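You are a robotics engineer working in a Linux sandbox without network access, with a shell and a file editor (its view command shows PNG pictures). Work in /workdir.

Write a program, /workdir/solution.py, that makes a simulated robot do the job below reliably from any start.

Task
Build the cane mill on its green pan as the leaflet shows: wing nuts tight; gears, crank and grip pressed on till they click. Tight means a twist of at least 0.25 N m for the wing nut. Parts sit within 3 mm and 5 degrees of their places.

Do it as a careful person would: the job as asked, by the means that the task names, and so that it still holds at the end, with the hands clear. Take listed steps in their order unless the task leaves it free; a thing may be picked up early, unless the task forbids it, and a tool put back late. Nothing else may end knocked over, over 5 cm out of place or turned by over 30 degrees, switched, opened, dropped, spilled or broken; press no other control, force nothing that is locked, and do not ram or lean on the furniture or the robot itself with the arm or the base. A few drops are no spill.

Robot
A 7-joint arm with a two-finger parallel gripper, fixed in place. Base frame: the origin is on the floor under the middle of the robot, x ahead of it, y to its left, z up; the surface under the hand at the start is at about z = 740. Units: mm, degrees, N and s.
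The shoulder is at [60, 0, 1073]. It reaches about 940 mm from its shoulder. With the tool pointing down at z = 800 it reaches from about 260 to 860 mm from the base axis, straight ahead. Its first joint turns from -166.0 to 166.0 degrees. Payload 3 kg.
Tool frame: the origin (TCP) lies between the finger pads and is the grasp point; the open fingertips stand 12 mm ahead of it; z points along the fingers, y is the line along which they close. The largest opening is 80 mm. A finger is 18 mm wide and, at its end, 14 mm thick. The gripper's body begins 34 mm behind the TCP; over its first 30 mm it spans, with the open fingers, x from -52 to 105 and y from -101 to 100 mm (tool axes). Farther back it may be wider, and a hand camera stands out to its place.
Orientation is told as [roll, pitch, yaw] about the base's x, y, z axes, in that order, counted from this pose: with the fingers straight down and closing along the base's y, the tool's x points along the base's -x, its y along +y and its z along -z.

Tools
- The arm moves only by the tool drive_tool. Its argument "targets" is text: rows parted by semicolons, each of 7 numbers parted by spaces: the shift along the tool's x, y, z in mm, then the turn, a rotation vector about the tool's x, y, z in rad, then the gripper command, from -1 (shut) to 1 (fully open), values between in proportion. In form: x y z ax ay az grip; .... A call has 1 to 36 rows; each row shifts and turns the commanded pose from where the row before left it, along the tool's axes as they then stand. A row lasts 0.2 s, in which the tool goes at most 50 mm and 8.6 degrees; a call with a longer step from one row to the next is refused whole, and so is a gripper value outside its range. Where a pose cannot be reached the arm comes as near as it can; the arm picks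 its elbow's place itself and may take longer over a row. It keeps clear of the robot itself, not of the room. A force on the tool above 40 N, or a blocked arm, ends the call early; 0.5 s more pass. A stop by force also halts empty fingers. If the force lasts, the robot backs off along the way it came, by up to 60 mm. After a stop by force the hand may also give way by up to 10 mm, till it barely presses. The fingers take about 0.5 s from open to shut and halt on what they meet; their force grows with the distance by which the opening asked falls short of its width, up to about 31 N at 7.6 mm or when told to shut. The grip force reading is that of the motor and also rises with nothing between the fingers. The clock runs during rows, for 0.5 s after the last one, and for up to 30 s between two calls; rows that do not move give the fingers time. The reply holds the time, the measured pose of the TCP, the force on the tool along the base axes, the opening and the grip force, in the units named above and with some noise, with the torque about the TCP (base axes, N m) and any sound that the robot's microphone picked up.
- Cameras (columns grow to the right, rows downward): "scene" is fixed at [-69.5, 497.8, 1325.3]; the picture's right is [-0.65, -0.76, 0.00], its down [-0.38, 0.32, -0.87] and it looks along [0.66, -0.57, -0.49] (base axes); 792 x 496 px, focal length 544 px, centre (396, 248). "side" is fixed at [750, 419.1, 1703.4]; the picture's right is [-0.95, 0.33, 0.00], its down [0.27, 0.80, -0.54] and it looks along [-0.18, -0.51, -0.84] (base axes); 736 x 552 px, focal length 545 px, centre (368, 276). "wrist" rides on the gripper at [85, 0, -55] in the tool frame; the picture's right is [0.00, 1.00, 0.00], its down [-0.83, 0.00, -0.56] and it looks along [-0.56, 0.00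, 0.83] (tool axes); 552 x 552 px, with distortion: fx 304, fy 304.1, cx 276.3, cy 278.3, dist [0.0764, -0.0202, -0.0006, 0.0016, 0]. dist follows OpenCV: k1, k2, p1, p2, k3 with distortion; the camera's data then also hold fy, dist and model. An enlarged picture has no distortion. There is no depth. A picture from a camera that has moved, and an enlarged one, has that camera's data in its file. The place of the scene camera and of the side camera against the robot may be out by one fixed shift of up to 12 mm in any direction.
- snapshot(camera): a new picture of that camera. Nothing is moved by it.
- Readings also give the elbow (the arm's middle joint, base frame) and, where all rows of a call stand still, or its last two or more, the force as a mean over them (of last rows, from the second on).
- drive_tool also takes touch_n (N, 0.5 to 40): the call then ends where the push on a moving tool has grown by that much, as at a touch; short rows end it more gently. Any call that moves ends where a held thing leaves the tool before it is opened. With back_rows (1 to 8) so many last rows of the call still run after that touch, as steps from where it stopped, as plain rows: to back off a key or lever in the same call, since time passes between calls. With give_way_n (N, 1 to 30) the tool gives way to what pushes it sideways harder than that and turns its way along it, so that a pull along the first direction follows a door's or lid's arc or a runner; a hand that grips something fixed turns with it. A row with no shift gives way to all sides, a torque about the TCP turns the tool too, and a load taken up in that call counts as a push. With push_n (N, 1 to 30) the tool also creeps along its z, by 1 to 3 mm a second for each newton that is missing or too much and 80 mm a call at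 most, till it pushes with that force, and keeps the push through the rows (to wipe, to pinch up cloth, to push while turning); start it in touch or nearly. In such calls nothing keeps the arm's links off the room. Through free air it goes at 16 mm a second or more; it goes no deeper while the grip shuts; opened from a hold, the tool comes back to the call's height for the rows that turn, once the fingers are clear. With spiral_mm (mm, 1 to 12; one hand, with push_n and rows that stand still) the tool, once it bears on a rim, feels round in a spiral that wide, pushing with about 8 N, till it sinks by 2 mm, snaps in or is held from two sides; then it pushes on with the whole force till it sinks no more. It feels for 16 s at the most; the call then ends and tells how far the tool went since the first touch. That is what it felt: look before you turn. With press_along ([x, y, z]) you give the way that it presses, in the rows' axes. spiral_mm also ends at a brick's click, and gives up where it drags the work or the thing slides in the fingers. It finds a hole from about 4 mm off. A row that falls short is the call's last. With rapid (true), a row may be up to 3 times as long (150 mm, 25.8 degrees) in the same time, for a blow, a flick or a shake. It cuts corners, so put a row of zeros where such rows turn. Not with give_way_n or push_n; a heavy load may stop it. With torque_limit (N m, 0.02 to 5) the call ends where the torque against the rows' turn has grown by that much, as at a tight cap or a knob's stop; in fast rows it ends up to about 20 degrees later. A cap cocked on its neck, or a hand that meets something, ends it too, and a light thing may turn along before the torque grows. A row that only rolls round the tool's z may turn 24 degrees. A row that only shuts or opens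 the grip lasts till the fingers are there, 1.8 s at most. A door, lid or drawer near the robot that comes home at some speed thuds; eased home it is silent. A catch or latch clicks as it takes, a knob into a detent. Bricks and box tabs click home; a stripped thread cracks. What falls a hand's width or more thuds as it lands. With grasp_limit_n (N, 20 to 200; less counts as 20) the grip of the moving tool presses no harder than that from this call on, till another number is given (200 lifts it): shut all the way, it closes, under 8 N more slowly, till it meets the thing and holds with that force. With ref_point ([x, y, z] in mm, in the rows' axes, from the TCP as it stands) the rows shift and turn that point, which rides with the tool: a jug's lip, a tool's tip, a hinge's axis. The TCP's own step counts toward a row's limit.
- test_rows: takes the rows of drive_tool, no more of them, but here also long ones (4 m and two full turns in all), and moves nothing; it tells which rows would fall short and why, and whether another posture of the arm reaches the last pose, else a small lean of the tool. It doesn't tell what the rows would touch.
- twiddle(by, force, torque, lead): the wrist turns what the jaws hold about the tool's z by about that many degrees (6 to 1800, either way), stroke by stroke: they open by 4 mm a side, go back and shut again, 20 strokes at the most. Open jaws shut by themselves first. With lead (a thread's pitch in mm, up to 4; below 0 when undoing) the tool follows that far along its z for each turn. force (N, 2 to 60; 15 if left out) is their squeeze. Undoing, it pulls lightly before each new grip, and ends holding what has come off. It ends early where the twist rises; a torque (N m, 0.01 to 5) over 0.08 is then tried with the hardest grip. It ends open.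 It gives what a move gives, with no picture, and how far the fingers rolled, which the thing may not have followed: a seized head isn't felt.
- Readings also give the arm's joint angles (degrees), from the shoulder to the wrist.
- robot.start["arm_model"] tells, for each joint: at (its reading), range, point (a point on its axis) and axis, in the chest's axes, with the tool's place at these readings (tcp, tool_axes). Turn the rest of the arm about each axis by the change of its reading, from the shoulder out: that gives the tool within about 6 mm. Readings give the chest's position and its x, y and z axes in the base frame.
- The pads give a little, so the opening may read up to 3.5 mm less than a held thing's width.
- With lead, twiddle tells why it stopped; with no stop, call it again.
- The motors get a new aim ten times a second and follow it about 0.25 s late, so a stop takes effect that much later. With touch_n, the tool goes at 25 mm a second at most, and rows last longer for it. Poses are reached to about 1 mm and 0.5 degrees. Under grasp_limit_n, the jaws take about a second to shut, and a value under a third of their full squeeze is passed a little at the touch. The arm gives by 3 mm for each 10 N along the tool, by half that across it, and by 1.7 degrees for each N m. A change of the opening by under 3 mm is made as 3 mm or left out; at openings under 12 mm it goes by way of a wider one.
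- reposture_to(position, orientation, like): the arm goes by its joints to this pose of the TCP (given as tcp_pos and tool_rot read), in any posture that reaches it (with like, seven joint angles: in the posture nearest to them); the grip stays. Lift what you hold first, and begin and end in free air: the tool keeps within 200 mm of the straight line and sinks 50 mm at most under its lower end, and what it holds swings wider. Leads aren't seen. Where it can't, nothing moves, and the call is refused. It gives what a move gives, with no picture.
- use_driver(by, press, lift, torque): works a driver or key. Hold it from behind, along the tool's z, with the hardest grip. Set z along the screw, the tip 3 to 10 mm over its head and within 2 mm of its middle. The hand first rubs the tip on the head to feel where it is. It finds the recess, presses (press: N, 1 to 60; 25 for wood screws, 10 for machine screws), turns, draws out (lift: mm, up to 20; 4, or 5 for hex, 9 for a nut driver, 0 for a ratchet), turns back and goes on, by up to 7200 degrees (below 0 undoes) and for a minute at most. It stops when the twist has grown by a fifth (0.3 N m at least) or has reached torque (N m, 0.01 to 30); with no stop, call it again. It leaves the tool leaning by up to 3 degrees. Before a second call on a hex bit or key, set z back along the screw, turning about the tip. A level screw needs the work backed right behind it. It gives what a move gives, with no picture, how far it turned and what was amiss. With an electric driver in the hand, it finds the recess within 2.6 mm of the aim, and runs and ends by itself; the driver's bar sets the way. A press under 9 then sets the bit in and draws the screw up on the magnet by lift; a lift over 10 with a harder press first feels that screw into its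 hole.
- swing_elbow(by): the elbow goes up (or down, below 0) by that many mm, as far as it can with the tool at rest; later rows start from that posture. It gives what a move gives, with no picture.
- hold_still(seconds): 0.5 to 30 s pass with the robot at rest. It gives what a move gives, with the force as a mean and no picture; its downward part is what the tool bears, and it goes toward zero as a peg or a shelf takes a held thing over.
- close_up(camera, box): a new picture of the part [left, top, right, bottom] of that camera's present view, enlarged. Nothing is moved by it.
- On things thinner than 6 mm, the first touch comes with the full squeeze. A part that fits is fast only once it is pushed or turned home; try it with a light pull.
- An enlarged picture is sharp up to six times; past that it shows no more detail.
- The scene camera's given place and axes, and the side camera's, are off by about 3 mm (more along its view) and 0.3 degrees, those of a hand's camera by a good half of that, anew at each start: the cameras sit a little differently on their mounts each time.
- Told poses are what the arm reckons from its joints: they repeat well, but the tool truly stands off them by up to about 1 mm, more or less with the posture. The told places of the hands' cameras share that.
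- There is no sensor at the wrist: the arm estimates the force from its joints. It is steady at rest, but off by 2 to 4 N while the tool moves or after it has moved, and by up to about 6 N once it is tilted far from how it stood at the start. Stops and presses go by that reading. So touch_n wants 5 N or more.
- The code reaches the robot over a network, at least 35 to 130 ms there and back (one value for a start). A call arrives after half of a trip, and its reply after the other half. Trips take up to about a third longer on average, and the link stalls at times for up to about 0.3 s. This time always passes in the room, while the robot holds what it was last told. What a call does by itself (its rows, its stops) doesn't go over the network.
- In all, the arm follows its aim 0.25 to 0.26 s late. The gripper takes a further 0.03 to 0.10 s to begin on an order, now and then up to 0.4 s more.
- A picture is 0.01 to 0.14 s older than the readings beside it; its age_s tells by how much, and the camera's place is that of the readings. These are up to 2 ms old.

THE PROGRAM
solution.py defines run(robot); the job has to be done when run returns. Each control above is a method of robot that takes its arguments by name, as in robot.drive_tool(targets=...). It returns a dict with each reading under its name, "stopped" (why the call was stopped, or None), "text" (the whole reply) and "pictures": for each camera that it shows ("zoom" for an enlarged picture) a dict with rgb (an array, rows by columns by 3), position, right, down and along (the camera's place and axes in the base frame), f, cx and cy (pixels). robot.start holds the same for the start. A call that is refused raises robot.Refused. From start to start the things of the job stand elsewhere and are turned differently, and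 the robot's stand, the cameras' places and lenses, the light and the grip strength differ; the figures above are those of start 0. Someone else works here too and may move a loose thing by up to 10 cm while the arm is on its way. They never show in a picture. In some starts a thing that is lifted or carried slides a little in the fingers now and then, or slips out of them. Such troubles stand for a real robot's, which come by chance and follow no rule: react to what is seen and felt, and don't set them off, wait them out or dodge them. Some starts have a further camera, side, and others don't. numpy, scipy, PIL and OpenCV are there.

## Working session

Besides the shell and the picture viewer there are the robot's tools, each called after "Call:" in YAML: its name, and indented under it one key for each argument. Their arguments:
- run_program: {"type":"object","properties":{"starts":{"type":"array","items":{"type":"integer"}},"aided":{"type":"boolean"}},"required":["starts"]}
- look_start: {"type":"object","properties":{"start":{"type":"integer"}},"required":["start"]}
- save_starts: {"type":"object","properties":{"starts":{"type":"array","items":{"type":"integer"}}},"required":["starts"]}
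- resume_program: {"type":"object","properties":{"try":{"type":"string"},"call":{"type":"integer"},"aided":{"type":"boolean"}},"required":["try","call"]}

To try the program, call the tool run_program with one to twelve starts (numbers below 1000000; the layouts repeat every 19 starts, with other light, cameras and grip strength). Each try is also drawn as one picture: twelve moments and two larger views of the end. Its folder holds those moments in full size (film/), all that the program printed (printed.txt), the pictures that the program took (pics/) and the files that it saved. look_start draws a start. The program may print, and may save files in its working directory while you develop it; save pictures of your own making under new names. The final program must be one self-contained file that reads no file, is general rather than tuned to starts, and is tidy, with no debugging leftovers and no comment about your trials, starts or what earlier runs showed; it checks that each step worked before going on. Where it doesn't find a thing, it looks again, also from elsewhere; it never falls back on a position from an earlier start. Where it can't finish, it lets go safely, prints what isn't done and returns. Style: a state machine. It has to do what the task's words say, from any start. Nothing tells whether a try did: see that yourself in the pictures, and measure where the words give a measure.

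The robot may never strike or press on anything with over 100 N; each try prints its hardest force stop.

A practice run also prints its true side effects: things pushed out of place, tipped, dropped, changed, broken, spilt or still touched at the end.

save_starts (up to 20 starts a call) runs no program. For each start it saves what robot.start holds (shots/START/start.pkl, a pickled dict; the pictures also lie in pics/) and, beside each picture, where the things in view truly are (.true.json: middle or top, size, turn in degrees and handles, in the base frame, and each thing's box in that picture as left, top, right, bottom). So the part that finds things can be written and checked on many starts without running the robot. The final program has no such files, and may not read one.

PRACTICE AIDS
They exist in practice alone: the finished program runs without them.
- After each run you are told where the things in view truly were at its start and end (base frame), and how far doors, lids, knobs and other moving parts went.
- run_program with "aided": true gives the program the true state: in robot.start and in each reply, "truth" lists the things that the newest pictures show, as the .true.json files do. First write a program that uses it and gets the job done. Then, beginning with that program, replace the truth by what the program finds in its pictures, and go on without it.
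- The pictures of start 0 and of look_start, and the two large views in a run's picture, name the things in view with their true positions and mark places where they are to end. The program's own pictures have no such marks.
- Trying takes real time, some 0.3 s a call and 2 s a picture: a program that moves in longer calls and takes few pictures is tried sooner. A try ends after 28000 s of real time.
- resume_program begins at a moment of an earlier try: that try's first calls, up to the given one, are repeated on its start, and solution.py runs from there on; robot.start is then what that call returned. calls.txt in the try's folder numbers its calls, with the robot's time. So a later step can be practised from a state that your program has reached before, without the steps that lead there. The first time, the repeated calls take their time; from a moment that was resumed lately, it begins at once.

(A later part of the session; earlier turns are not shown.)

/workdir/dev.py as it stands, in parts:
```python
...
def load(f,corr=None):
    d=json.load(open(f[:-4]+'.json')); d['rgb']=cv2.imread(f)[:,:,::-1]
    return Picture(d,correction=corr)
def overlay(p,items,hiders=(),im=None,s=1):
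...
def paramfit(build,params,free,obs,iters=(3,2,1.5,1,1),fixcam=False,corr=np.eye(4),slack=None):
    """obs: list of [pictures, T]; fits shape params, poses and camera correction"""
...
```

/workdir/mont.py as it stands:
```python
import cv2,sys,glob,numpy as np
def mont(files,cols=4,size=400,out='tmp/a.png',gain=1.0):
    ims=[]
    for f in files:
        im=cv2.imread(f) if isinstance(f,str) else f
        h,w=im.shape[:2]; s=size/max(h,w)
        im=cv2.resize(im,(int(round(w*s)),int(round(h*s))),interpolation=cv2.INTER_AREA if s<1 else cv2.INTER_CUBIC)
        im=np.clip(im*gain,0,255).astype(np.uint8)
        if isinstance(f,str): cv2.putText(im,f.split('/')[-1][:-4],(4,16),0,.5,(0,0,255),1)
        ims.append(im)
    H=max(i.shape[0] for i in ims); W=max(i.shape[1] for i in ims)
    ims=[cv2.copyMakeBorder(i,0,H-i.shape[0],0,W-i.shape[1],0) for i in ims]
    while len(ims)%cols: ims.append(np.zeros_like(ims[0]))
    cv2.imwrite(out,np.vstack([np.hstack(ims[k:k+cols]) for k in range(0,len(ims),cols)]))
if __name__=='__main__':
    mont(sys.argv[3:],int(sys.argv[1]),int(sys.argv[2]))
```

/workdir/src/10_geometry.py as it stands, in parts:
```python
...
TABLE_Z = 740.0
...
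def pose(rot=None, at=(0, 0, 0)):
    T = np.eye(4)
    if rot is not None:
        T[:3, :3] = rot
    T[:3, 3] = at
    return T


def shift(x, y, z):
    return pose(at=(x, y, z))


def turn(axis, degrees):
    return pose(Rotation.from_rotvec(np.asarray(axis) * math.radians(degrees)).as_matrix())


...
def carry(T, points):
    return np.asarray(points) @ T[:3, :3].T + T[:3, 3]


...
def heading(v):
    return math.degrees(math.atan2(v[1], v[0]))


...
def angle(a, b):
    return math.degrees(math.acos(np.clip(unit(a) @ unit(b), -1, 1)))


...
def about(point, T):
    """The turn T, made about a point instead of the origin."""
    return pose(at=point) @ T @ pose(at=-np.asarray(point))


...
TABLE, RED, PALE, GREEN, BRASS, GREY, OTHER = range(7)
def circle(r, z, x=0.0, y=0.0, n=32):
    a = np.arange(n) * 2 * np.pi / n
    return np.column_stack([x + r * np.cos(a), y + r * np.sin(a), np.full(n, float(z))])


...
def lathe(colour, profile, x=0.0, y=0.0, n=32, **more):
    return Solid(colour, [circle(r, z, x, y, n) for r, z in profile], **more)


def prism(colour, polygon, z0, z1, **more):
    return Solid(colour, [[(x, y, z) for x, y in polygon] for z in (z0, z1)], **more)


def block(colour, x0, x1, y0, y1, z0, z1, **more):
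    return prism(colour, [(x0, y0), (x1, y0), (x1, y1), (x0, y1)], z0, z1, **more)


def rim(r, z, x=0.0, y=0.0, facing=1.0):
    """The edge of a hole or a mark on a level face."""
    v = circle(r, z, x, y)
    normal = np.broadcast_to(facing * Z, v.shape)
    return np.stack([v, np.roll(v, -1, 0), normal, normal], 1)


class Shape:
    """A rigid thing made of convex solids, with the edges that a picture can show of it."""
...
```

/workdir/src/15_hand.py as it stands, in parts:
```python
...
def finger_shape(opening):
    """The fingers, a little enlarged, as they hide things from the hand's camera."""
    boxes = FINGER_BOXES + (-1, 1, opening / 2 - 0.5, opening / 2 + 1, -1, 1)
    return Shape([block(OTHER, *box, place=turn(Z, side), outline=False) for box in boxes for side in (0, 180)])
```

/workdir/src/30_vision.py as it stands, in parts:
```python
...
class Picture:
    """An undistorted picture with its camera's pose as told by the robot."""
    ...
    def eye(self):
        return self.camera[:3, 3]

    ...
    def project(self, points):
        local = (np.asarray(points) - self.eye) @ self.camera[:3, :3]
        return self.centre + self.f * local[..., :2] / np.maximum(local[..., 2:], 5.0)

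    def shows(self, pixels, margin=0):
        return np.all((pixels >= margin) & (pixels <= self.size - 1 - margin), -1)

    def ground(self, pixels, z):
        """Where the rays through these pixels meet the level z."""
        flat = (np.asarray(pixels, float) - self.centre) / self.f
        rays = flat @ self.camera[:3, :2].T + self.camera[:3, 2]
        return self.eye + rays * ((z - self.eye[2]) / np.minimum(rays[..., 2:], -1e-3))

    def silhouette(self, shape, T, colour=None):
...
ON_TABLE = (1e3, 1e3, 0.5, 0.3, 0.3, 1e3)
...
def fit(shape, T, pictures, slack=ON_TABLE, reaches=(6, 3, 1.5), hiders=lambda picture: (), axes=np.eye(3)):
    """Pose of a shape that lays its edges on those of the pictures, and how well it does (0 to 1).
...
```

View /workdir/tmp/a.png

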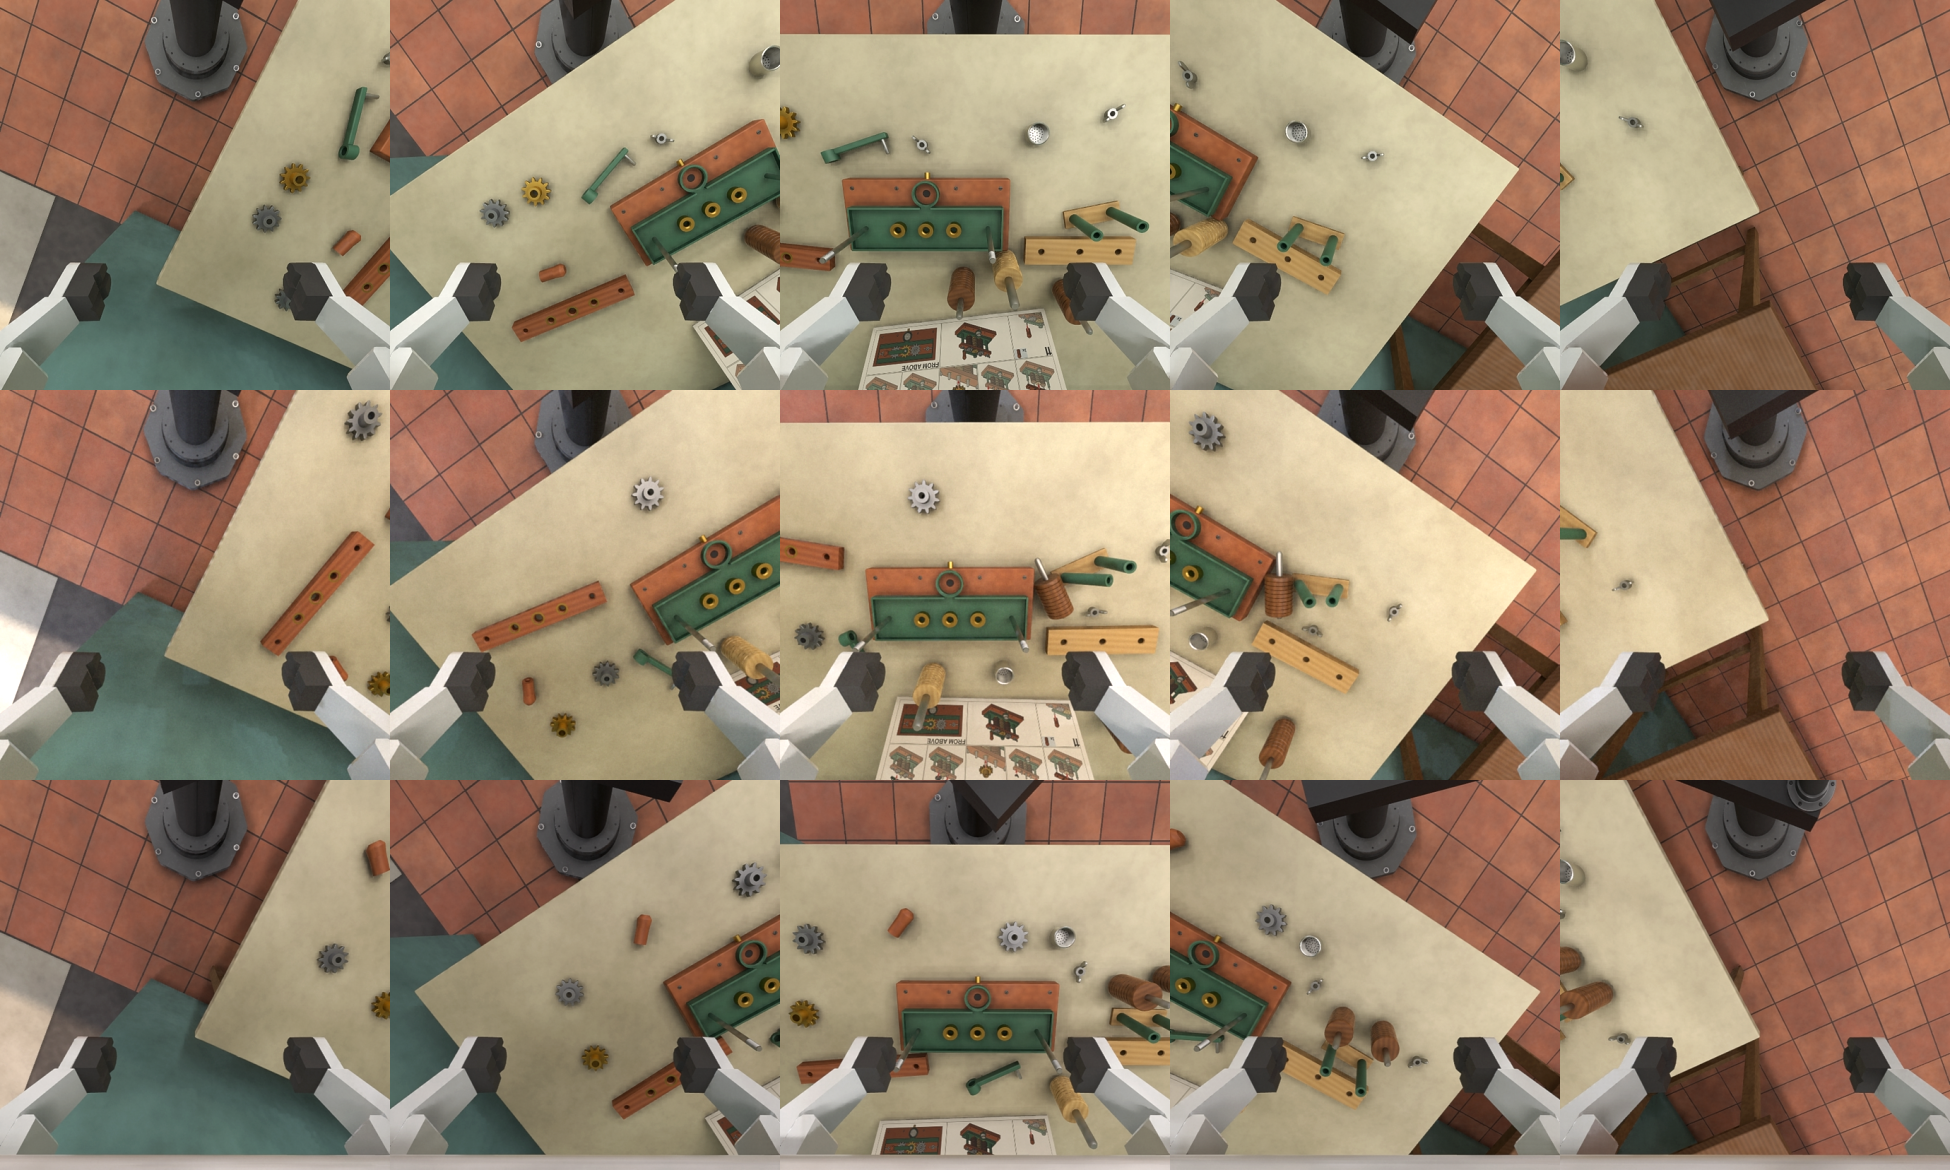

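```bash
cd /workdir; cat > src/20_parts.py <<'E'


# ---------------------------------------------------------------- the things on the table

TEETH = 11
BUSHING_X, STUD_X, RING_Y, PIN_X = 56.0, 125.0, -71.0, 112.0


def base_shape(walls):
    """The mill's base; without its walls only the crisp edges are left."""
    plain = dict(outline=walls)
    solids = [block(RED, -169.5, 169.5, -99.5, 54.8, 0, 29, **plain),
              block(GREEN, -155, 155, -46, 46, 29, 40, outline=False),
              block(GREEN, -155, 155, 42.5, 46, 29, 49, **plain),
              lathe(GREEN, [(27, 30), (27, 42)], y=RING_Y)]
    for side in (-1, 1):
        solids += [block(GREEN, *sorted((side * 151.5, side * 155)), -42.3, 42.3, 29, 49, **plain),
                   block(GREEN, *sorted((side * 12, side * 155)), -46, -42.5, 29, 49, **plain),
                   lathe(GREY, [(5, 40), (5, 174), (4, 176)], side * STUD_X, n=24)]
    bushings = (-BUSHING_X, 0, BUSHING_X)
    solids += [lathe(BRASS, [(15, 40), (15, 54)], x) for x in bushings]
    screws = [rim(4, 30.8, x, -82) for x in (-150, -60, 60, 150)]
    return Shape(solids, [rim(8.1, 54, x) for x in bushings] + [rim(23.3, 42, y=RING_Y)] + screws)


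def leaflet_shape():
    card = block(GREY, -200, 200, 0, 1, 0, 300, place=turn(X, -25))
    prop = prism(OTHER, [(8, 0), (150, 0), (125, 250)], -150, 150, place=turn(Z, 90) @ turn(X, 90), outline=False)
    return Shape([card, prop], spacing=6)


def roller_shape(colour, radius, length):
    return Shape([lathe(colour, [(27, 13), (27, 91)]), lathe(GREY, [(4.3, 0), (6, 2.5), (6, 14)]),
                  lathe(GREY, [(radius, 90), (radius, length - 4), (radius - 2.4, length)])])


def bridge_shape():
    holes = [(10.5, 0)] + [(r, side * x) for side in (-1, 1) for r, x in ((8.6, BUSHING_X), (7.3, STUD_X))]
    rings = [(14.5, 0), (12.5, -BUSHING_X), (12.5, BUSHING_X)]
    return Shape([block(RED, -149.9, 149.9, -22.9, 22.9, 0.2, 19.8)],
                 [rim(r, 20, x) for r, x in holes + rings] + [rim(r, 0, x, facing=-1) for r, x in holes])


def nut_shape():
    wing = [(9, 2.6), (17.4, 5.8), (24.3, 14.9), (21.8, 22.5), (15.3, 22.3), (9, 13.2)]
    wings = [prism(GREY, wing, -1.9, 1.9, place=turn(Z, side) @ turn(X, 90)) for side in (0, 180)]
    return Shape([lathe(GREY, [(10, 0), (10, 12.2)])] + wings, bore(5.3, 12.2), 1.0)


def gear_shape(colour, radius, height):
    tooth = [(21, -3.3), (27.6, -2.75), (31.5, -1), (31.5, 1), (27.6, 2.75), (21, 3.3)]
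    teeth = [prism(colour, tooth, 0, 10, place=turn(Z, k * 360 / TEETH)) for k in range(TEETH)]
    return Shape([lathe(colour, [(22.6, 0), (22.6, 10)], n=44), lathe(colour, [(13, 9), (13, height)])] + teeth,
                 bore(radius, height), 1.5)


def crank_shape():
    return Shape([block(GREEN, 10, 121.5, -9, 9, 1.2, 11.2), lathe(GREEN, [(15, 0), (15, 22)]),
                  lathe(GREY, [(4, 10), (4, 40.5), (3, 42)], PIN_X, n=24)], bore(8.3, 22), 1.5)


def grip_shape():
    return Shape([lathe(RED, [(13, 0), (13, 31)]), lathe(RED, [(13, 30.9), (14.9, 49.2), (9, 58)])],
                 [rim(6.1, 0, facing=-1)], 1.5)


def bore(radius, height):
    return [rim(radius, height), rim(radius, 0, facing=-1)]


class Kind:
    """A sort of thing: its shape, the ways it can lie, and where the fingers can take it.

    fold is the number of turns about z that leave it looking the same, 0 if it is round;
    a pinch is (x, z, width, directions of closing about z from y, reluctance).
    """

    def __init__(self, name, count, shape, rests, fold, pinches=(), reversible=False):
        self.name, self.count, self.shape, self.fold, self.pinches = name, count, shape, fold, pinches
        self.colour = shape.solids[0].colour
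        self.rests = [self.laid(R) for R in rests]
        self.spins = [turn(Z, a) for a in np.arange(fold or 2 * TEETH) * 360 / (fold or 2 * TEETH)]
        self.flips = [np.eye(4)] + [about(shape.middle, turn(X, 180))] * reversible

    def laid(self, R):
        """The thing turned by R, with its middle over the origin and its lowest point at z = 0."""
        middle = carry(R, self.shape.middle)
        return shift(-middle[0], -middle[1], -carry(R, self.shape.corners)[:, 2].min()) @ R


UP, SIDE, DOWN = np.eye(4), turn(Y, 90), turn(X, 180)
ALL_ROUND = tuple(np.arange(2 * TEETH) * 180 / TEETH)
ACROSS, ALONG = (0, 180), (90, 270)


def round_pinches(width, heights, reluctance=0.0):
    return [(0, z, width, ALL_ROUND, reluctance + 0.2 * i) for i, z in enumerate(heights)]


def gear_kind(name, count, colour, radius, height):
    return Kind(name, count, gear_shape(colour, radius, height), [UP, DOWN, turn(Y, 133), SIDE], TEETH,
                round_pinches(26, (20, 22.5, 25)) + round_pinches(60, (7, 12), 2))


BASE = Kind("base", 1, base_shape(True), [UP], 1)
BASE_EDGES = base_shape(False)
LEAFLET = Kind("leaflet", 1, leaflet_shape(), [UP], 1)
RACK = Kind("roller rack", 1, Shape([block(PALE, -120, 120, -30, 30, 0, 18.8)]), [UP], 2)
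BOARD = Kind("peg board", 1, Shape([block(PALE, -60, 60, -20, 20, 0, 7.8)] + [
    lathe(OTHER, [(4.5, 7), (4.5, 28)], x, n=12, outline=False) for x in (-40, 40)]), [UP], 2)
STRAINER = Kind("strainer", 1, Shape([lathe(GREY, [(21, 0), (21, 32)])], [rim(18, 32)], 1.5), [UP, SIDE, DOWN], 0,
                round_pinches(42, (25, 20, 16, 10)))
DRIVE_ROLLER = Kind("drive roller", 1, roller_shape(PALE, 8, 165), [UP, SIDE], 0,
                    round_pinches(16, (140, 152, 124, 108)) + round_pinches(54, (80, 66, 52), 0.8))
SIDE_ROLLER = Kind("side roller", 2, roller_shape(RED, 6, 140), [UP, SIDE], 0,
                   round_pinches(12, (126, 132, 116, 106)) + round_pinches(54, (80, 66, 52), 0.8))
SLEEVE = Kind("sleeve", 2, Shape([lathe(GREEN, [(11, 0), (11, 96)])], bore(7.5, 96), 1.5), [UP, SIDE], 0,
              round_pinches(22, (92, 84, 66, 48)) + round_pinches(22, (4, 12, 30)), reversible=True)
BRIDGE = Kind("bridge", 1, bridge_shape(), [UP, DOWN, turn(X, 90), turn(X, -90)], 2,
              [(x, z, 46, ACROSS, abs(x) / 40 + abs(z - 12) / 10) for x in (-80, -34, -20, 0, 20, 34, 80) for z in (12, 15, 8)])
NUT = Kind("wing nut", 2, nut_shape(), [UP, turn(X, 116), turn(X, -116), DOWN], 2,
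           [(0, z, 20, ACROSS, z - 10.5) for z in (10.5, 12.5, 6)] + [(0, 15, 48, ALONG, 3)])
BRASS_GEAR = gear_kind("brass gear", 1, BRASS, 8.3, 28)
STEEL_GEAR = gear_kind("steel gear", 2, GREY, 6.3, 25)
CRANK = Kind("crank", 1, crank_shape(), [UP, turn(Y, 3) @ turn(X, 90), turn(Y, 3) @ turn(X, -90)], 1,
             [(0, 12, 30, ACROSS, 0), (0, 15, 30, ACROSS, 0.3), (45, 10.5, 18, ACROSS, 1.5)]
             + [(PIN_X, z, 8, ALONG, 0.6) for z in (27, 33)] + [(0, z, 30, ALONG, 1) for z in (22, 25)])
GRIP = Kind("grip", 1, grip_shape(), [UP, turn(Y, 88), DOWN], 0,
            round_pinches(29.5, (49,)) + round_pinches(26, (24, 14), 0.3))
KINDS = [BASE, LEAFLET, BRIDGE, RACK, DRIVE_ROLLER, SIDE_ROLLER, CRANK, BOARD, SLEEVE,
         BRASS_GEAR, STEEL_GEAR, GRIP, STRAINER, NUT]
E
cat > /tmp/c.py <<'E'
import sys; sys.path.insert(0,'/workdir')
from dev import *
NAMES={'side roller':SIDE_ROLLER,'drive roller':DRIVE_ROLLER,'spacer sleeve':SLEEVE,'mill bridge':BRIDGE,'juice strainer':STRAINER,'wing nut':NUT,'brass gear':BRASS_GEAR,'steel gear':STEEL_GEAR,'mill crank':CRANK,'crank grip':GRIP,'peg board':BOARD,'roller rack':RACK}
def data(n): return pickle.load(open(f'runs/00{8 if n<10 else 9}_start{n}/out.pkl','rb'))
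STARTS=[n for n in range(19) if n!=5]
def truthfit(t,p):
    k=NAMES[t['name']]; c=t['centre']; lying=t['tilt']>45
    rests=[k.rests[0]] if not lying else (k.rests[1:3] if k is CRANK else [k.rests[1]])
    yaws=[t['yaw']] if not lying else [t['yaw']+a for a in (0,90,180,270)]
    if not lying and k.fold==11: yaws=[t['yaw']+a for a in (0,8,16,24)]
    z=748 if k is SLEEVE else 740
    if lying and k is not CRANK: yaws=range(0,360,20)
    return max((fit(k.shape,shift(c[0],c[1],z)@turn(Z,y)@R,[p],ON_TABLE,(5,3,1.5)) for R in rests for y in yaws),key=lambda a:a[1])
def chroma(rgb):
    f=cv2.GaussianBlur(rgb.astype(np.float32),(0,0),1.2)+4
    l=np.log(f); return np.dstack([l[...,0]-l[...,1],l[...,2]-l[...,1],l[...,1]])
if __name__=='__main__':
  res={}; S={}
  for n in STARTS:
    truth,out=data(n)
    w=[o for o in out if o[0]=='wide'][2]; c=chroma(w[1]['rgb']); tint=np.median(c[70:230,100:450].reshape(-1,3),0)
    line=[]
    for tag,z,tool,t in out:
        if tag!='zoom': continue
        p=Picture(z); T,sc=truthfit(t,p); k=NAMES[t['name']]; res[n,t['name'],tuple(t['centre'])]=(T,sc)
        line.append('%s %.2f'%(k.name[:8],sc))
        if sc<.55: continue
        c=chroma(p.rgb)-tint
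        m=cv2.erode(p.silhouette(k.shape,T,k.colour),np.ones((7,7),np.uint8))>0
        S.setdefault(k.name,[]).append(c[m][::37])
        m2=cv2.dilate(p.silhouette(k.shape,T),np.ones((61,61),np.uint8))-cv2.dilate(p.silhouette(k.shape,T),np.ones((11,11),np.uint8))>0
        S.setdefault('table',[]).append(c[m2][::301])
    print(n,tint,min(line,key=lambda s:s[-4:]),np.round(np.mean([float(s[-4:]) for s in line]),2))
  pickle.dump((res,S),open('tmp/col.pkl','wb'))
  ims=[]
  for name,v in S.items():
    v=np.vstack(v); H,_,_=np.histogram2d(v[:,1],v[:,0],bins=(150,150),range=((-2,1),(-1.5,1.5)))
    im=cv2.applyColorMap((255*(H/H.max())**.35).astype(np.uint8),cv2.COLORMAP_INFERNO); im=cv2.resize(im,(450,450),interpolation=cv2.INTER_NEAREST)
    for g in np.arange(-2,1.6,.5):
        cv2.line(im,(int((g+1.5)*150),0),(int((g+1.5)*150),450),(90,90,90) if g else (0,200,0),1); cv2.line(im,(0,int((g+2)*150)),(450,int((g+2)*150)),(90,90,90) if g else (0,200,0),1)
    cv2.putText(im,name,(5,20),0,.7,(255,255,255),2); ims.append(im)
    print(name,np.percentile(v,[10,50,90],axis=0).T.round(2).tolist())
  mont(ims,5,380)
E
time python3 /tmp/c.py
```

```text
0 [ 0.05 -0.19  5.17] steel ge 0.40 0.74
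1 [ 0.09 -0.23  5.07] side rol 0.43 0.79
2 [ 0.06 -0.16  5.23] side rol 0.49 0.75
3 [ 0.08 -0.22  5.13] side rol 0.35 0.75
4 [ 0.1  -0.21  5.1 ] wing nut 0.13 0.65
6 [ 0.04 -0.16  5.25] drive ro 0.10 0.72
7 [ 0.05 -0.2   5.21] peg boar 0.47 0.76
8 [ 0.03 -0.18  5.15] crank 0.63 0.78
9 [ 0.08 -0.17  5.03] wing nut 0.35 0.76
10 [ 0.09 -0.24  5.22] steel ge 0.32 0.72
11 [ 0.08 -0.19  5.06] crank 0.45 0.77
12 [ 0.09 -0.19  5.27] sleeve 0.19 0.63
13 [ 0.08 -0.24  5.08] grip 0.21 0.7
14 [ 0.08 -0.14  5.22] drive ro 0.26 0.66
15 [ 0.05 -0.19  5.3 ] crank 0.61 0.79
16 [ 0.08 -0.17  5.11] crank 0.54 0.77
17 [ 0.05 -0.2   5.07] side rol 0.49 0.74
18 [ 0.16 -0.3   4.93] side rol 0.18 0.69
steel gear [[-0.06, -0.05, -0.02], [0.04, 0.13, 0.17], [-0.89, -0.49, -0.03]]
table [[-0.01, 0.01, 0.03], [-0.1, -0.04, -0.0], [-0.58, -0.25, -0.05]]
bridge [[0.32, 0.45, 0.49], [-0.39, -0.28, -0.2], [-1.17, -0.9, -0.74]]
brass gear [[0.13, 0.18, 0.26], [-0.92, -0.7, -0.52], [-0.93, -0.52, -0.04]]
grip [[0.43, 0.47, 0.5], [-0.35, -0.28, -0.19], [-1.07, -0.84, -0.65]]
side roller [[0.21, 0.32, 0.37], [-0.36, -0.26, -0.1], [-1.18, -0.93, -0.7]]
drive roller [[0.1, 0.14, 0.17], [-0.32, -0.28, -0.14], [-0.68, -0.34, -0.1]]
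strainer [[-0.06, -0.03, 0.02], [-0.07, 0.08, 0.15], [-0.73, -0.29, 0.23]]
wing nut [[-0.05, -0.02, 0.01], [-0.06, 0.04, 0.14], [-0.93, -0.47, 0.14]]
sleeve [[-0.47, -0.33, -0.19], [-0.19, -0.13, -0.07], [-1.09, -0.7, -0.45]]
peg board [[-0.28, 0.15, 0.18], [-0.28, -0.24, -0.12], [-0.76, -0.37, -0.16]]
roller rack [[0.15, 0.17, 0.19], [-0.31, -0.27, -0.25], [-0.54, -0.22, -0.14]]
crank [[-0.44, -0.38, -0.26], [-0.12, -0.07, -0.01], [-0.97, -0.66, -0.38]]
real	0m11.689s
user	0m11.700s
sys	0m0.182s
```

View /workdir/tmp/a.png

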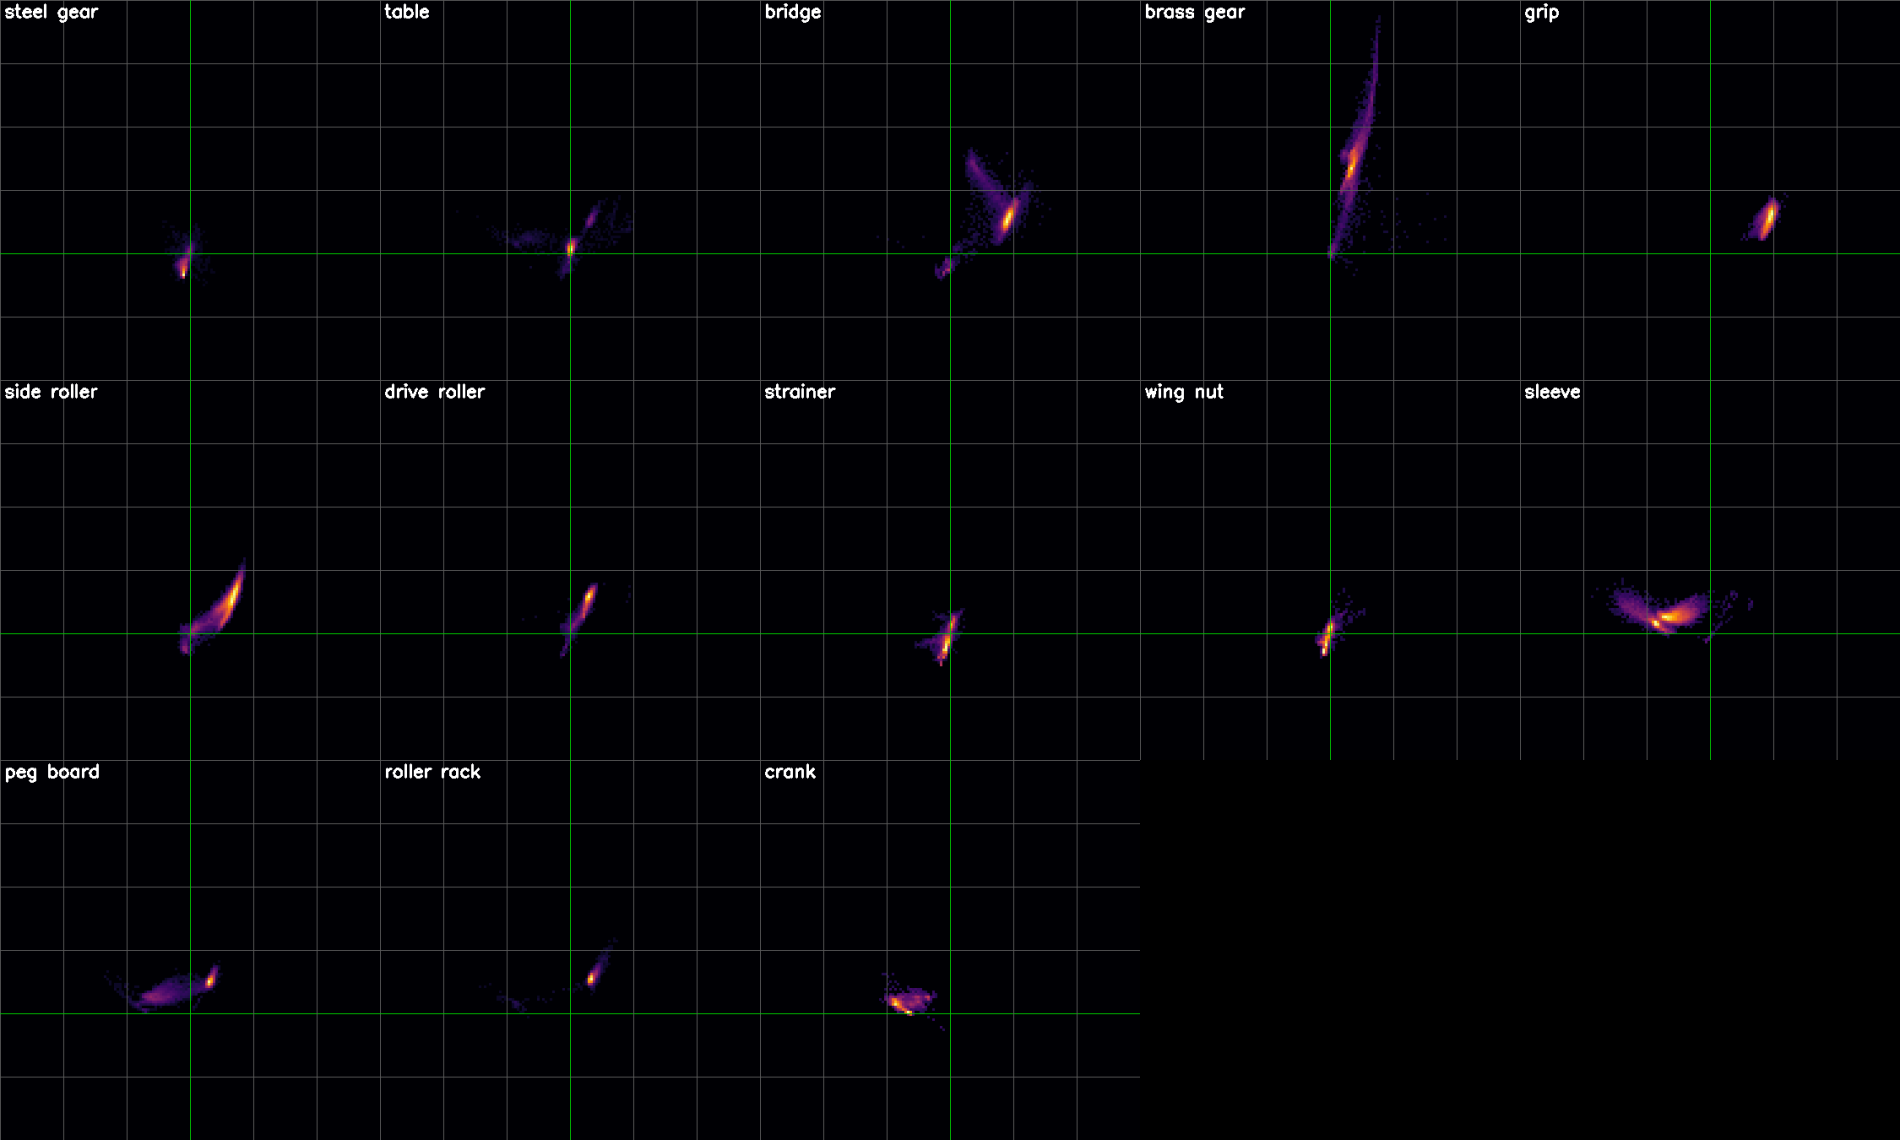

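```bash
cd /workdir; cat > src/35_finding.py <<'E'


# ---------------------------------------------------------------- telling things by their colour

def chroma(rgb):
    """Logarithms of red over green, blue over green, and green."""
    r, g, b = np.log(cv2.GaussianBlur(rgb.astype(np.float32), (0, 0), 1.0) + 4).transpose(2, 0, 1)
    return r - g, b - g, g


def table_tint(picture, tint=(0.08, -0.2), spans=(0.14, 0.06)):
    """The colour of the table in this picture, sought near the given one."""
    a, b, _ = chroma(picture.rgb[::3, ::3])
    for span in spans:
        near = (np.abs(a - tint[0]) < 0.7 * span) & (np.abs(b - tint[1]) < span)
        if near.mean() > 0.1:
            tint = np.median(a[near]), np.median(b[near])
    return tint


def colours(picture, tint):
    """The material that each pixel shows. Steel mirrors the table, so fine detail counts as steel too."""
    tint = table_tint(picture, tint, (0.06,))
    a, b, light = chroma(picture.rgb)
    a, b = a - tint[0], b - tint[1]
    window = 2 * int(np.clip(picture.f / 50, 5, 40)) + 1
    usual = cv2.medianBlur((light * 45).astype(np.uint8), window) / 45
    return np.select([a < -0.13, (a > 0.12) & (a > 0.03 - 0.7 * b), (a > 0.08) & (a > -0.42 * b) & (b < -0.13),
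                      b < -0.33, (b > 0.07) | (np.abs(light - usual) > 0.25)],
                     [GREEN, RED, PALE, BRASS, GREY], TABLE).astype(np.uint8)


def grown(mask, pixels):
    size = 2 * int(round(pixels)) + 1
    return cv2.dilate(mask.astype(np.uint8), cv2.getStructuringElement(cv2.MORPH_ELLIPSE, (size, size))) > 0


class Sighting:
    """A picture sorted into materials, without what known things cover."""

    def __init__(self, picture, tint, known):
        self.picture = picture
        self.labels = colours(picture, tint)
        self.covered = np.zeros(self.labels.shape, bool)
        for shape, T in known:
            self.cover(shape, T)

    def cover(self, shape, T):
        distance = np.linalg.norm(carry(T, shape.middle) - self.picture.eye)
        margin = min(3.5 * self.picture.f / distance, self.picture.f / 80)
        self.covered |= grown(self.picture.silhouette(shape, T), margin)

    def table_outline(self):
        """Corners, in the picture, of the largest stretch of bare table."""
        bare = cv2.morphologyEx((self.labels == TABLE).astype(np.uint8), cv2.MORPH_OPEN, np.ones((9, 9), np.uint8))
        outlines = cv2.findContours(bare, cv2.RETR_EXTERNAL, cv2.CHAIN_APPROX_SIMPLE)[0]
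        wide = [o for o in outlines if cv2.contourArea(o) > 0.15 * max(map(cv2.contourArea, outlines))]
        return cv2.convexHull(np.vstack(wide)) if wide else None

    def patches(self, colour, within):
        """Pixels of each patch of this colour that no known thing explains, the largest first."""
        mask = (self.labels == colour) & ~self.covered & within
        if colour == GREY:
            mask &= ~grown(np.isin(self.labels, (RED, PALE, GREEN, BRASS)), 2)
        count, parts = cv2.connectedComponents(grown(mask, self.picture.f / 130).astype(np.uint8))
        found = []
        for index in range(1, count):
            pixels = np.argwhere((parts == index) & mask)[:, ::-1]
            distance = np.linalg.norm(self.picture.ground(pixels.mean(0), TABLE_Z) - self.picture.eye)
            if len(pixels) * (distance / self.picture.f) ** 2 > (70 if colour == GREY else 200):
                found.append(pixels)
        return sorted(found, key=len, reverse=True)

    def _votes(self, colour):
        """What each pixel says for a thing of this colour being over it, and against one ending beside it."""
        same = (self.labels == colour) & ~self.covered
        bare = (self.labels == TABLE) & ~self.covered
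        return np.where(same, 1, np.where(bare, 0 if colour == GREY else -1, 0.2)).astype(np.float32), same

    def match(self, kind, T):
        """How well the colours agree with the thing at T (1 at best)."""
        inside = self.picture.silhouette(kind.shape, T, kind.colour) > 0
        seen = inside & ~self.covered
        if seen.sum() < max(20, 0.3 * inside.sum()):
            return 0.0
        votes, same = self._votes(kind.colour)
        whole, width = self.picture.silhouette(kind.shape, T), math.sqrt(inside.sum()) / 12
        halo = grown(whole, 2 * width + 2) & ~grown(whole, width)
        return float(votes[seen].mean() - 0.6 * same[halo].sum() / (halo.sum() + 1))

    def guesses(self, kind, patch, floor):
        """Poses of the kind, lying at the height floor, that lay its colour over the patch."""
        picture, shape = self.picture, kind.shape
        distance = np.linalg.norm(picture.ground(patch.mean(0), floor) - picture.eye)
        shrink = min(1.0, distance / picture.f / max(shape.radius / 25, 1.5))
        pad = int(2.2 * shape.radius * picture.f / distance * shrink) + 4
        votes, same = (cv2.copyMakeBorder(cv2.resize(m.astype(np.float32), None, fx=shrink, fy=shrink,
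                                                     interpolation=cv2.INTER_AREA), *[pad] * 4, cv2.BORDER_CONSTANT)
                       for m in self._votes(kind.colour))
        solids = [s for s in shape.solids if s.colour == kind.colour]
        spots = np.round((patch + 0.5) * shrink - 0.5).astype(int) + pad
        low, high = spots.min(0) - pad // 5, spots.max(0) + pad // 5
        window = np.s_[max(low[1] - pad, 0):high[1] + pad + 1, max(low[0] - pad, 0):high[0] + pad + 1]
        corner = np.maximum(low - pad, 0)
        found = []
        for rest in kind.rests:
            anchor = carry(rest, solids[0].corners.mean(0))
            foot = picture.ground(patch.mean(0), floor + anchor[2])
            scored = []
            for yaw in kind.yaws(rest):
                T = pose(at=foot) @ turn(Z, yaw) @ pose(at=-anchor) @ rest
                inside = np.zeros((2 * pad + 1, 2 * pad + 1), np.uint8)
                for solid in solids:
                    pixels = (picture.project(carry(T, solid.corners)) - patch.mean(0)) * shrink + pad
                    cv2.fillConvexPoly(inside, cv2.convexHull((pixels * 8).astype(np.int32)), 1, shift=3)
                halo = grown(inside, 3) & ~grown(inside, 1)
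                score = (cv2.matchTemplate(votes[window], inside / np.float32(inside.sum() + 1), cv2.TM_CCORR)
                         - 0.6 * cv2.matchTemplate(same[window], halo / np.float32(halo.sum() + 1), cv2.TM_CCORR))
                _, best, _, where = cv2.minMaxLoc(score)
                moved = picture.ground((corner + where + 0.5) / shrink - 0.5, foot[2]) - foot
                scored.append((best, pose(at=moved) @ T))
            found += [s for i, s in enumerate(scored)
                      if s[0] >= max(scored[i - 1][0], scored[(i + 1) % len(scored)][0]) or kind.colour == GREY]
        found.sort(key=lambda s: -s[0])
        return [T for score, T in found[:8] if score > max(0.2, found[0][0] - 0.25)]
E
python3 - <<'E'
s=open('/workdir/src/20_parts.py').read()
s=s.replace('''        return shift(-middle[0], -middle[1], -carry(R, self.shape.corners)[:, 2].min()) @ R
''','''        return shift(-middle[0], -middle[1], -carry(R, self.shape.corners)[:, 2].min()) @ R

    def yaws(self, rest):
        """Turns about the vertical that cover all the looks of the thing as it lies."""
        if abs(rest[2, 2]) < 0.99:
            return np.arange(0, 360, 10)
        return np.arange(0, 360 / self.fold, 10) if self.fold else [0]
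''')
s=s.replace('''    solids = [block(RED, -169.5, 169.5, -99.5, 54.8, 0, 29, **plain),
              block(GREEN, -155, 155, -46, 46, 29, 40, outline=False),
''','''    solids = [block(GREEN, -155, 155, -46, 46, 29, 40, outline=False),
              block(RED, -169.5, 169.5, -99.5, 54.8, 0, 29, **plain),
''')
open('/workdir/src/20_parts.py','w').write(s)
E
cat > /tmp/c2.py <<'E'
import sys; sys.path.insert(0,'/tmp')
from c import *
PAL=np.array([(200,220,225),(0,0,200),(120,200,255),(0,140,0),(0,200,230),(255,80,80),(0,0,0)],np.uint8)
ims=[]
for n,i in ((0,2),(2,1),(4,2),(9,3),(12,2),(14,2),(16,3),(18,1)):
    truth,out=data(n); w=[o for o in out if o[0]=='wide']
    tint=table_tint(Picture(w[2][1])); p=Picture(w[i][1],w[i][2],80)
    s=Sighting(p,tint,[(finger_shape(80),p.tool)]); im=PAL[s.labels]; im[s.covered]//=2
    cv2.polylines(im,[s.table_outline()],True,(255,0,255),2); ims.append(im)
mont(ims,4,490)
E
python3 /tmp/c2.py
```

```text
(no output)
```

View /workdir/tmp/a.png

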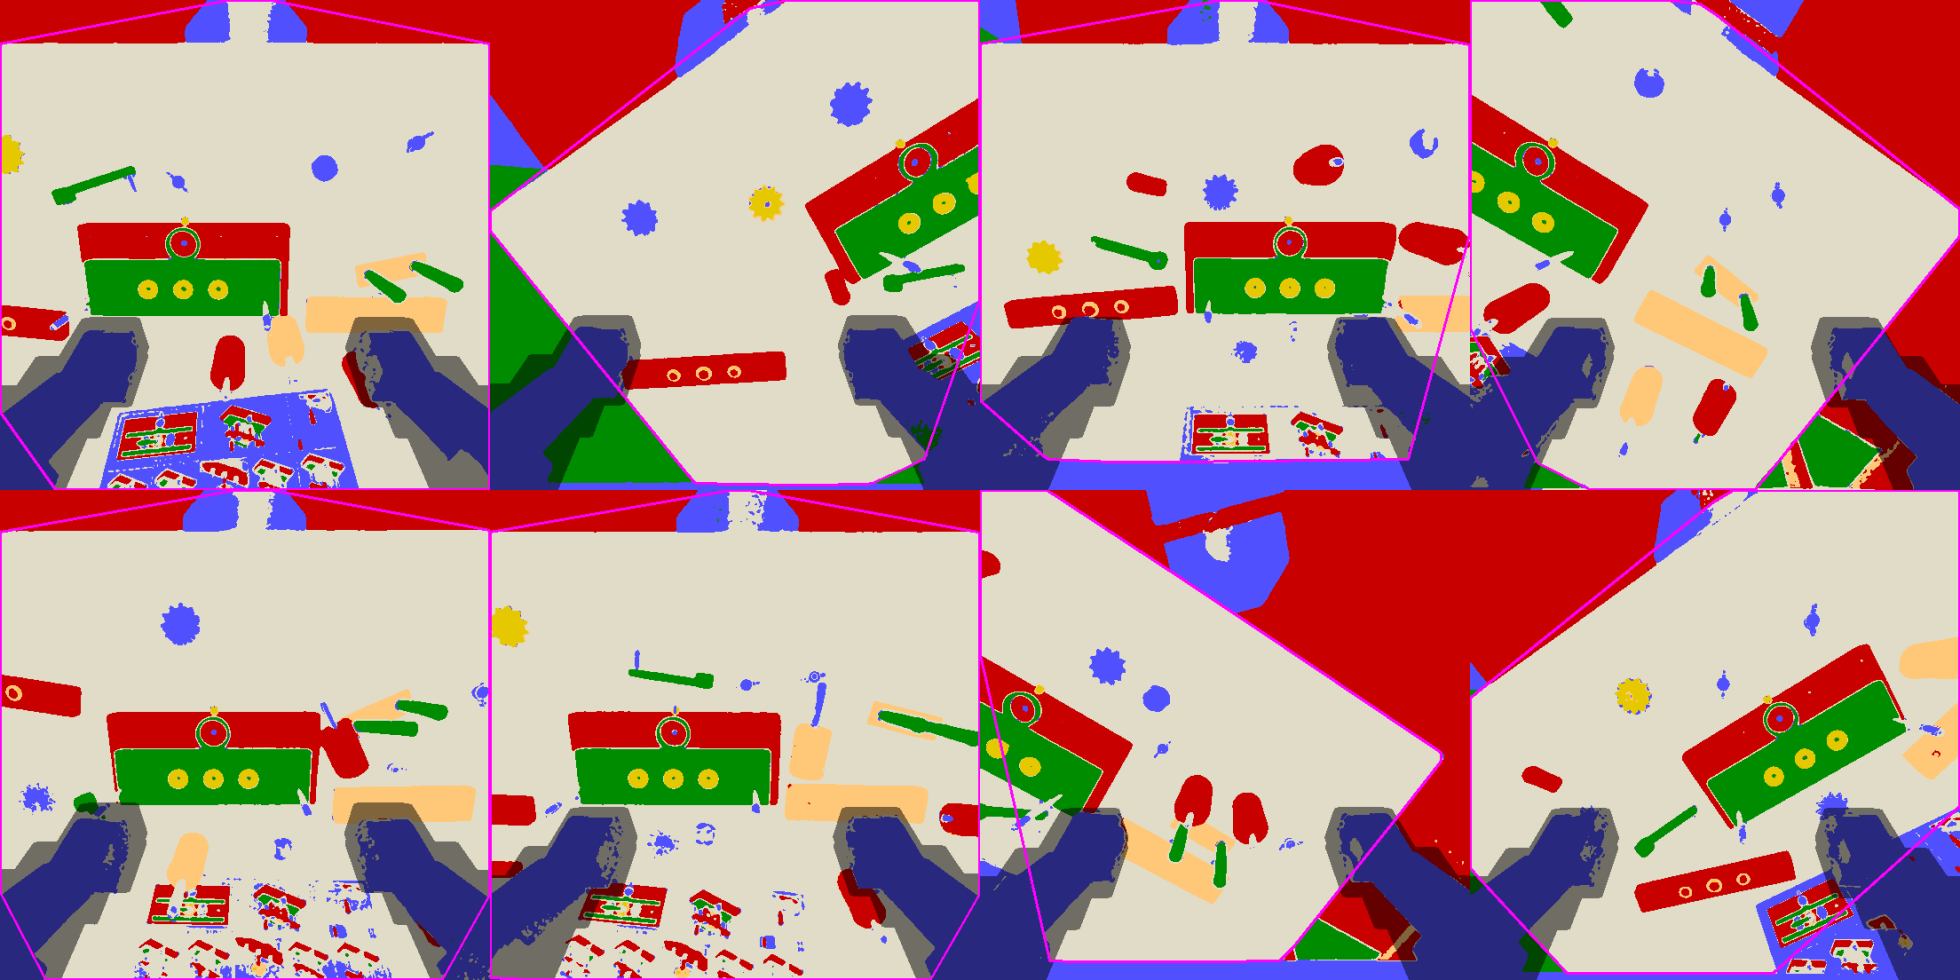

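```bash
cd /workdir; cat > /tmp/c3.py <<'E'
import sys; sys.path.insert(0,'/tmp')
from c import *
def card(a=200,h=300): return Shape([block(OTHER,-a,a,0,1,0,h)],spacing=5)
obs=[];ims=[]
for n,g in ((0,(870,0,-80)),(12,(850,0,-90)),(14,(850,0,-90))):
    truth,out=data(n); w=[Picture(o[1],o[2],80) for o in out if o[0]=='wide'][1:4]+[load(f'shots/{n}/pics/000_scene.png')]
    best=max((fit(card(),shift(g[0]+dx,g[1]+dy,740)@turn(Z,g[2])@turn(X,-25),w,(100,100,1,3,3,8),(20,10,5,3),hiders=lambda p:[(finger_shape(80),p.tool)] if p.tool is not None else []) for dx in (-40,0,40) for dy in (-80,-40,0,40,80)),key=lambda a:a[1])
    obs.append((w,best[0])); print(best[1])
par,ob,_=paramfit(card,dict(a=200,h=300),['a','h'],obs,iters=(10,8,5,3,3),fixcam=True,slack=(100,100,1,8,8,8))
print(par)
for w,T in ob:
    print(T[:3,3],heading(T[:,0]),angle(T[:3,2],Z))
    ims+=[overlay(p,[(card(**par),T)]) for p in (w[1],w[3])]
    p=w[3]; gx,gz=np.meshgrid(np.arange(-220,220,.5),np.arange(320,-20,-.5))
    u=p.project(carry(T,np.stack([gx,0*gx,gz],-1))).astype(np.float32)
    im=cv2.remap(p.rgb[:,:,::-1],u,None,cv2.INTER_CUBIC)
    for x in range(-200,201,50):
        for z in range(0,301,50): cv2.circle(im,(int((x+220)*2),int((320-z)*2)),3,(255,0,0),-1)
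    ims.append(im)
mont(ims[:6],3,660)
E
python3 /tmp/c3.py
```

```text
0.300192316183374
0.4167975961285227
0.3672675315790484
{'a': np.float64(199.91118134932236), 'h': np.float64(299.6177850705325)}
[894.77 -37.7  742.3 ] -81.33950146138633 27.41403922879715
[855.93  36.36 742.55] -92.87016918017528 26.456230018116
[890.11 -81.12 741.24] -88.92319158569777 27.72403282199552
```

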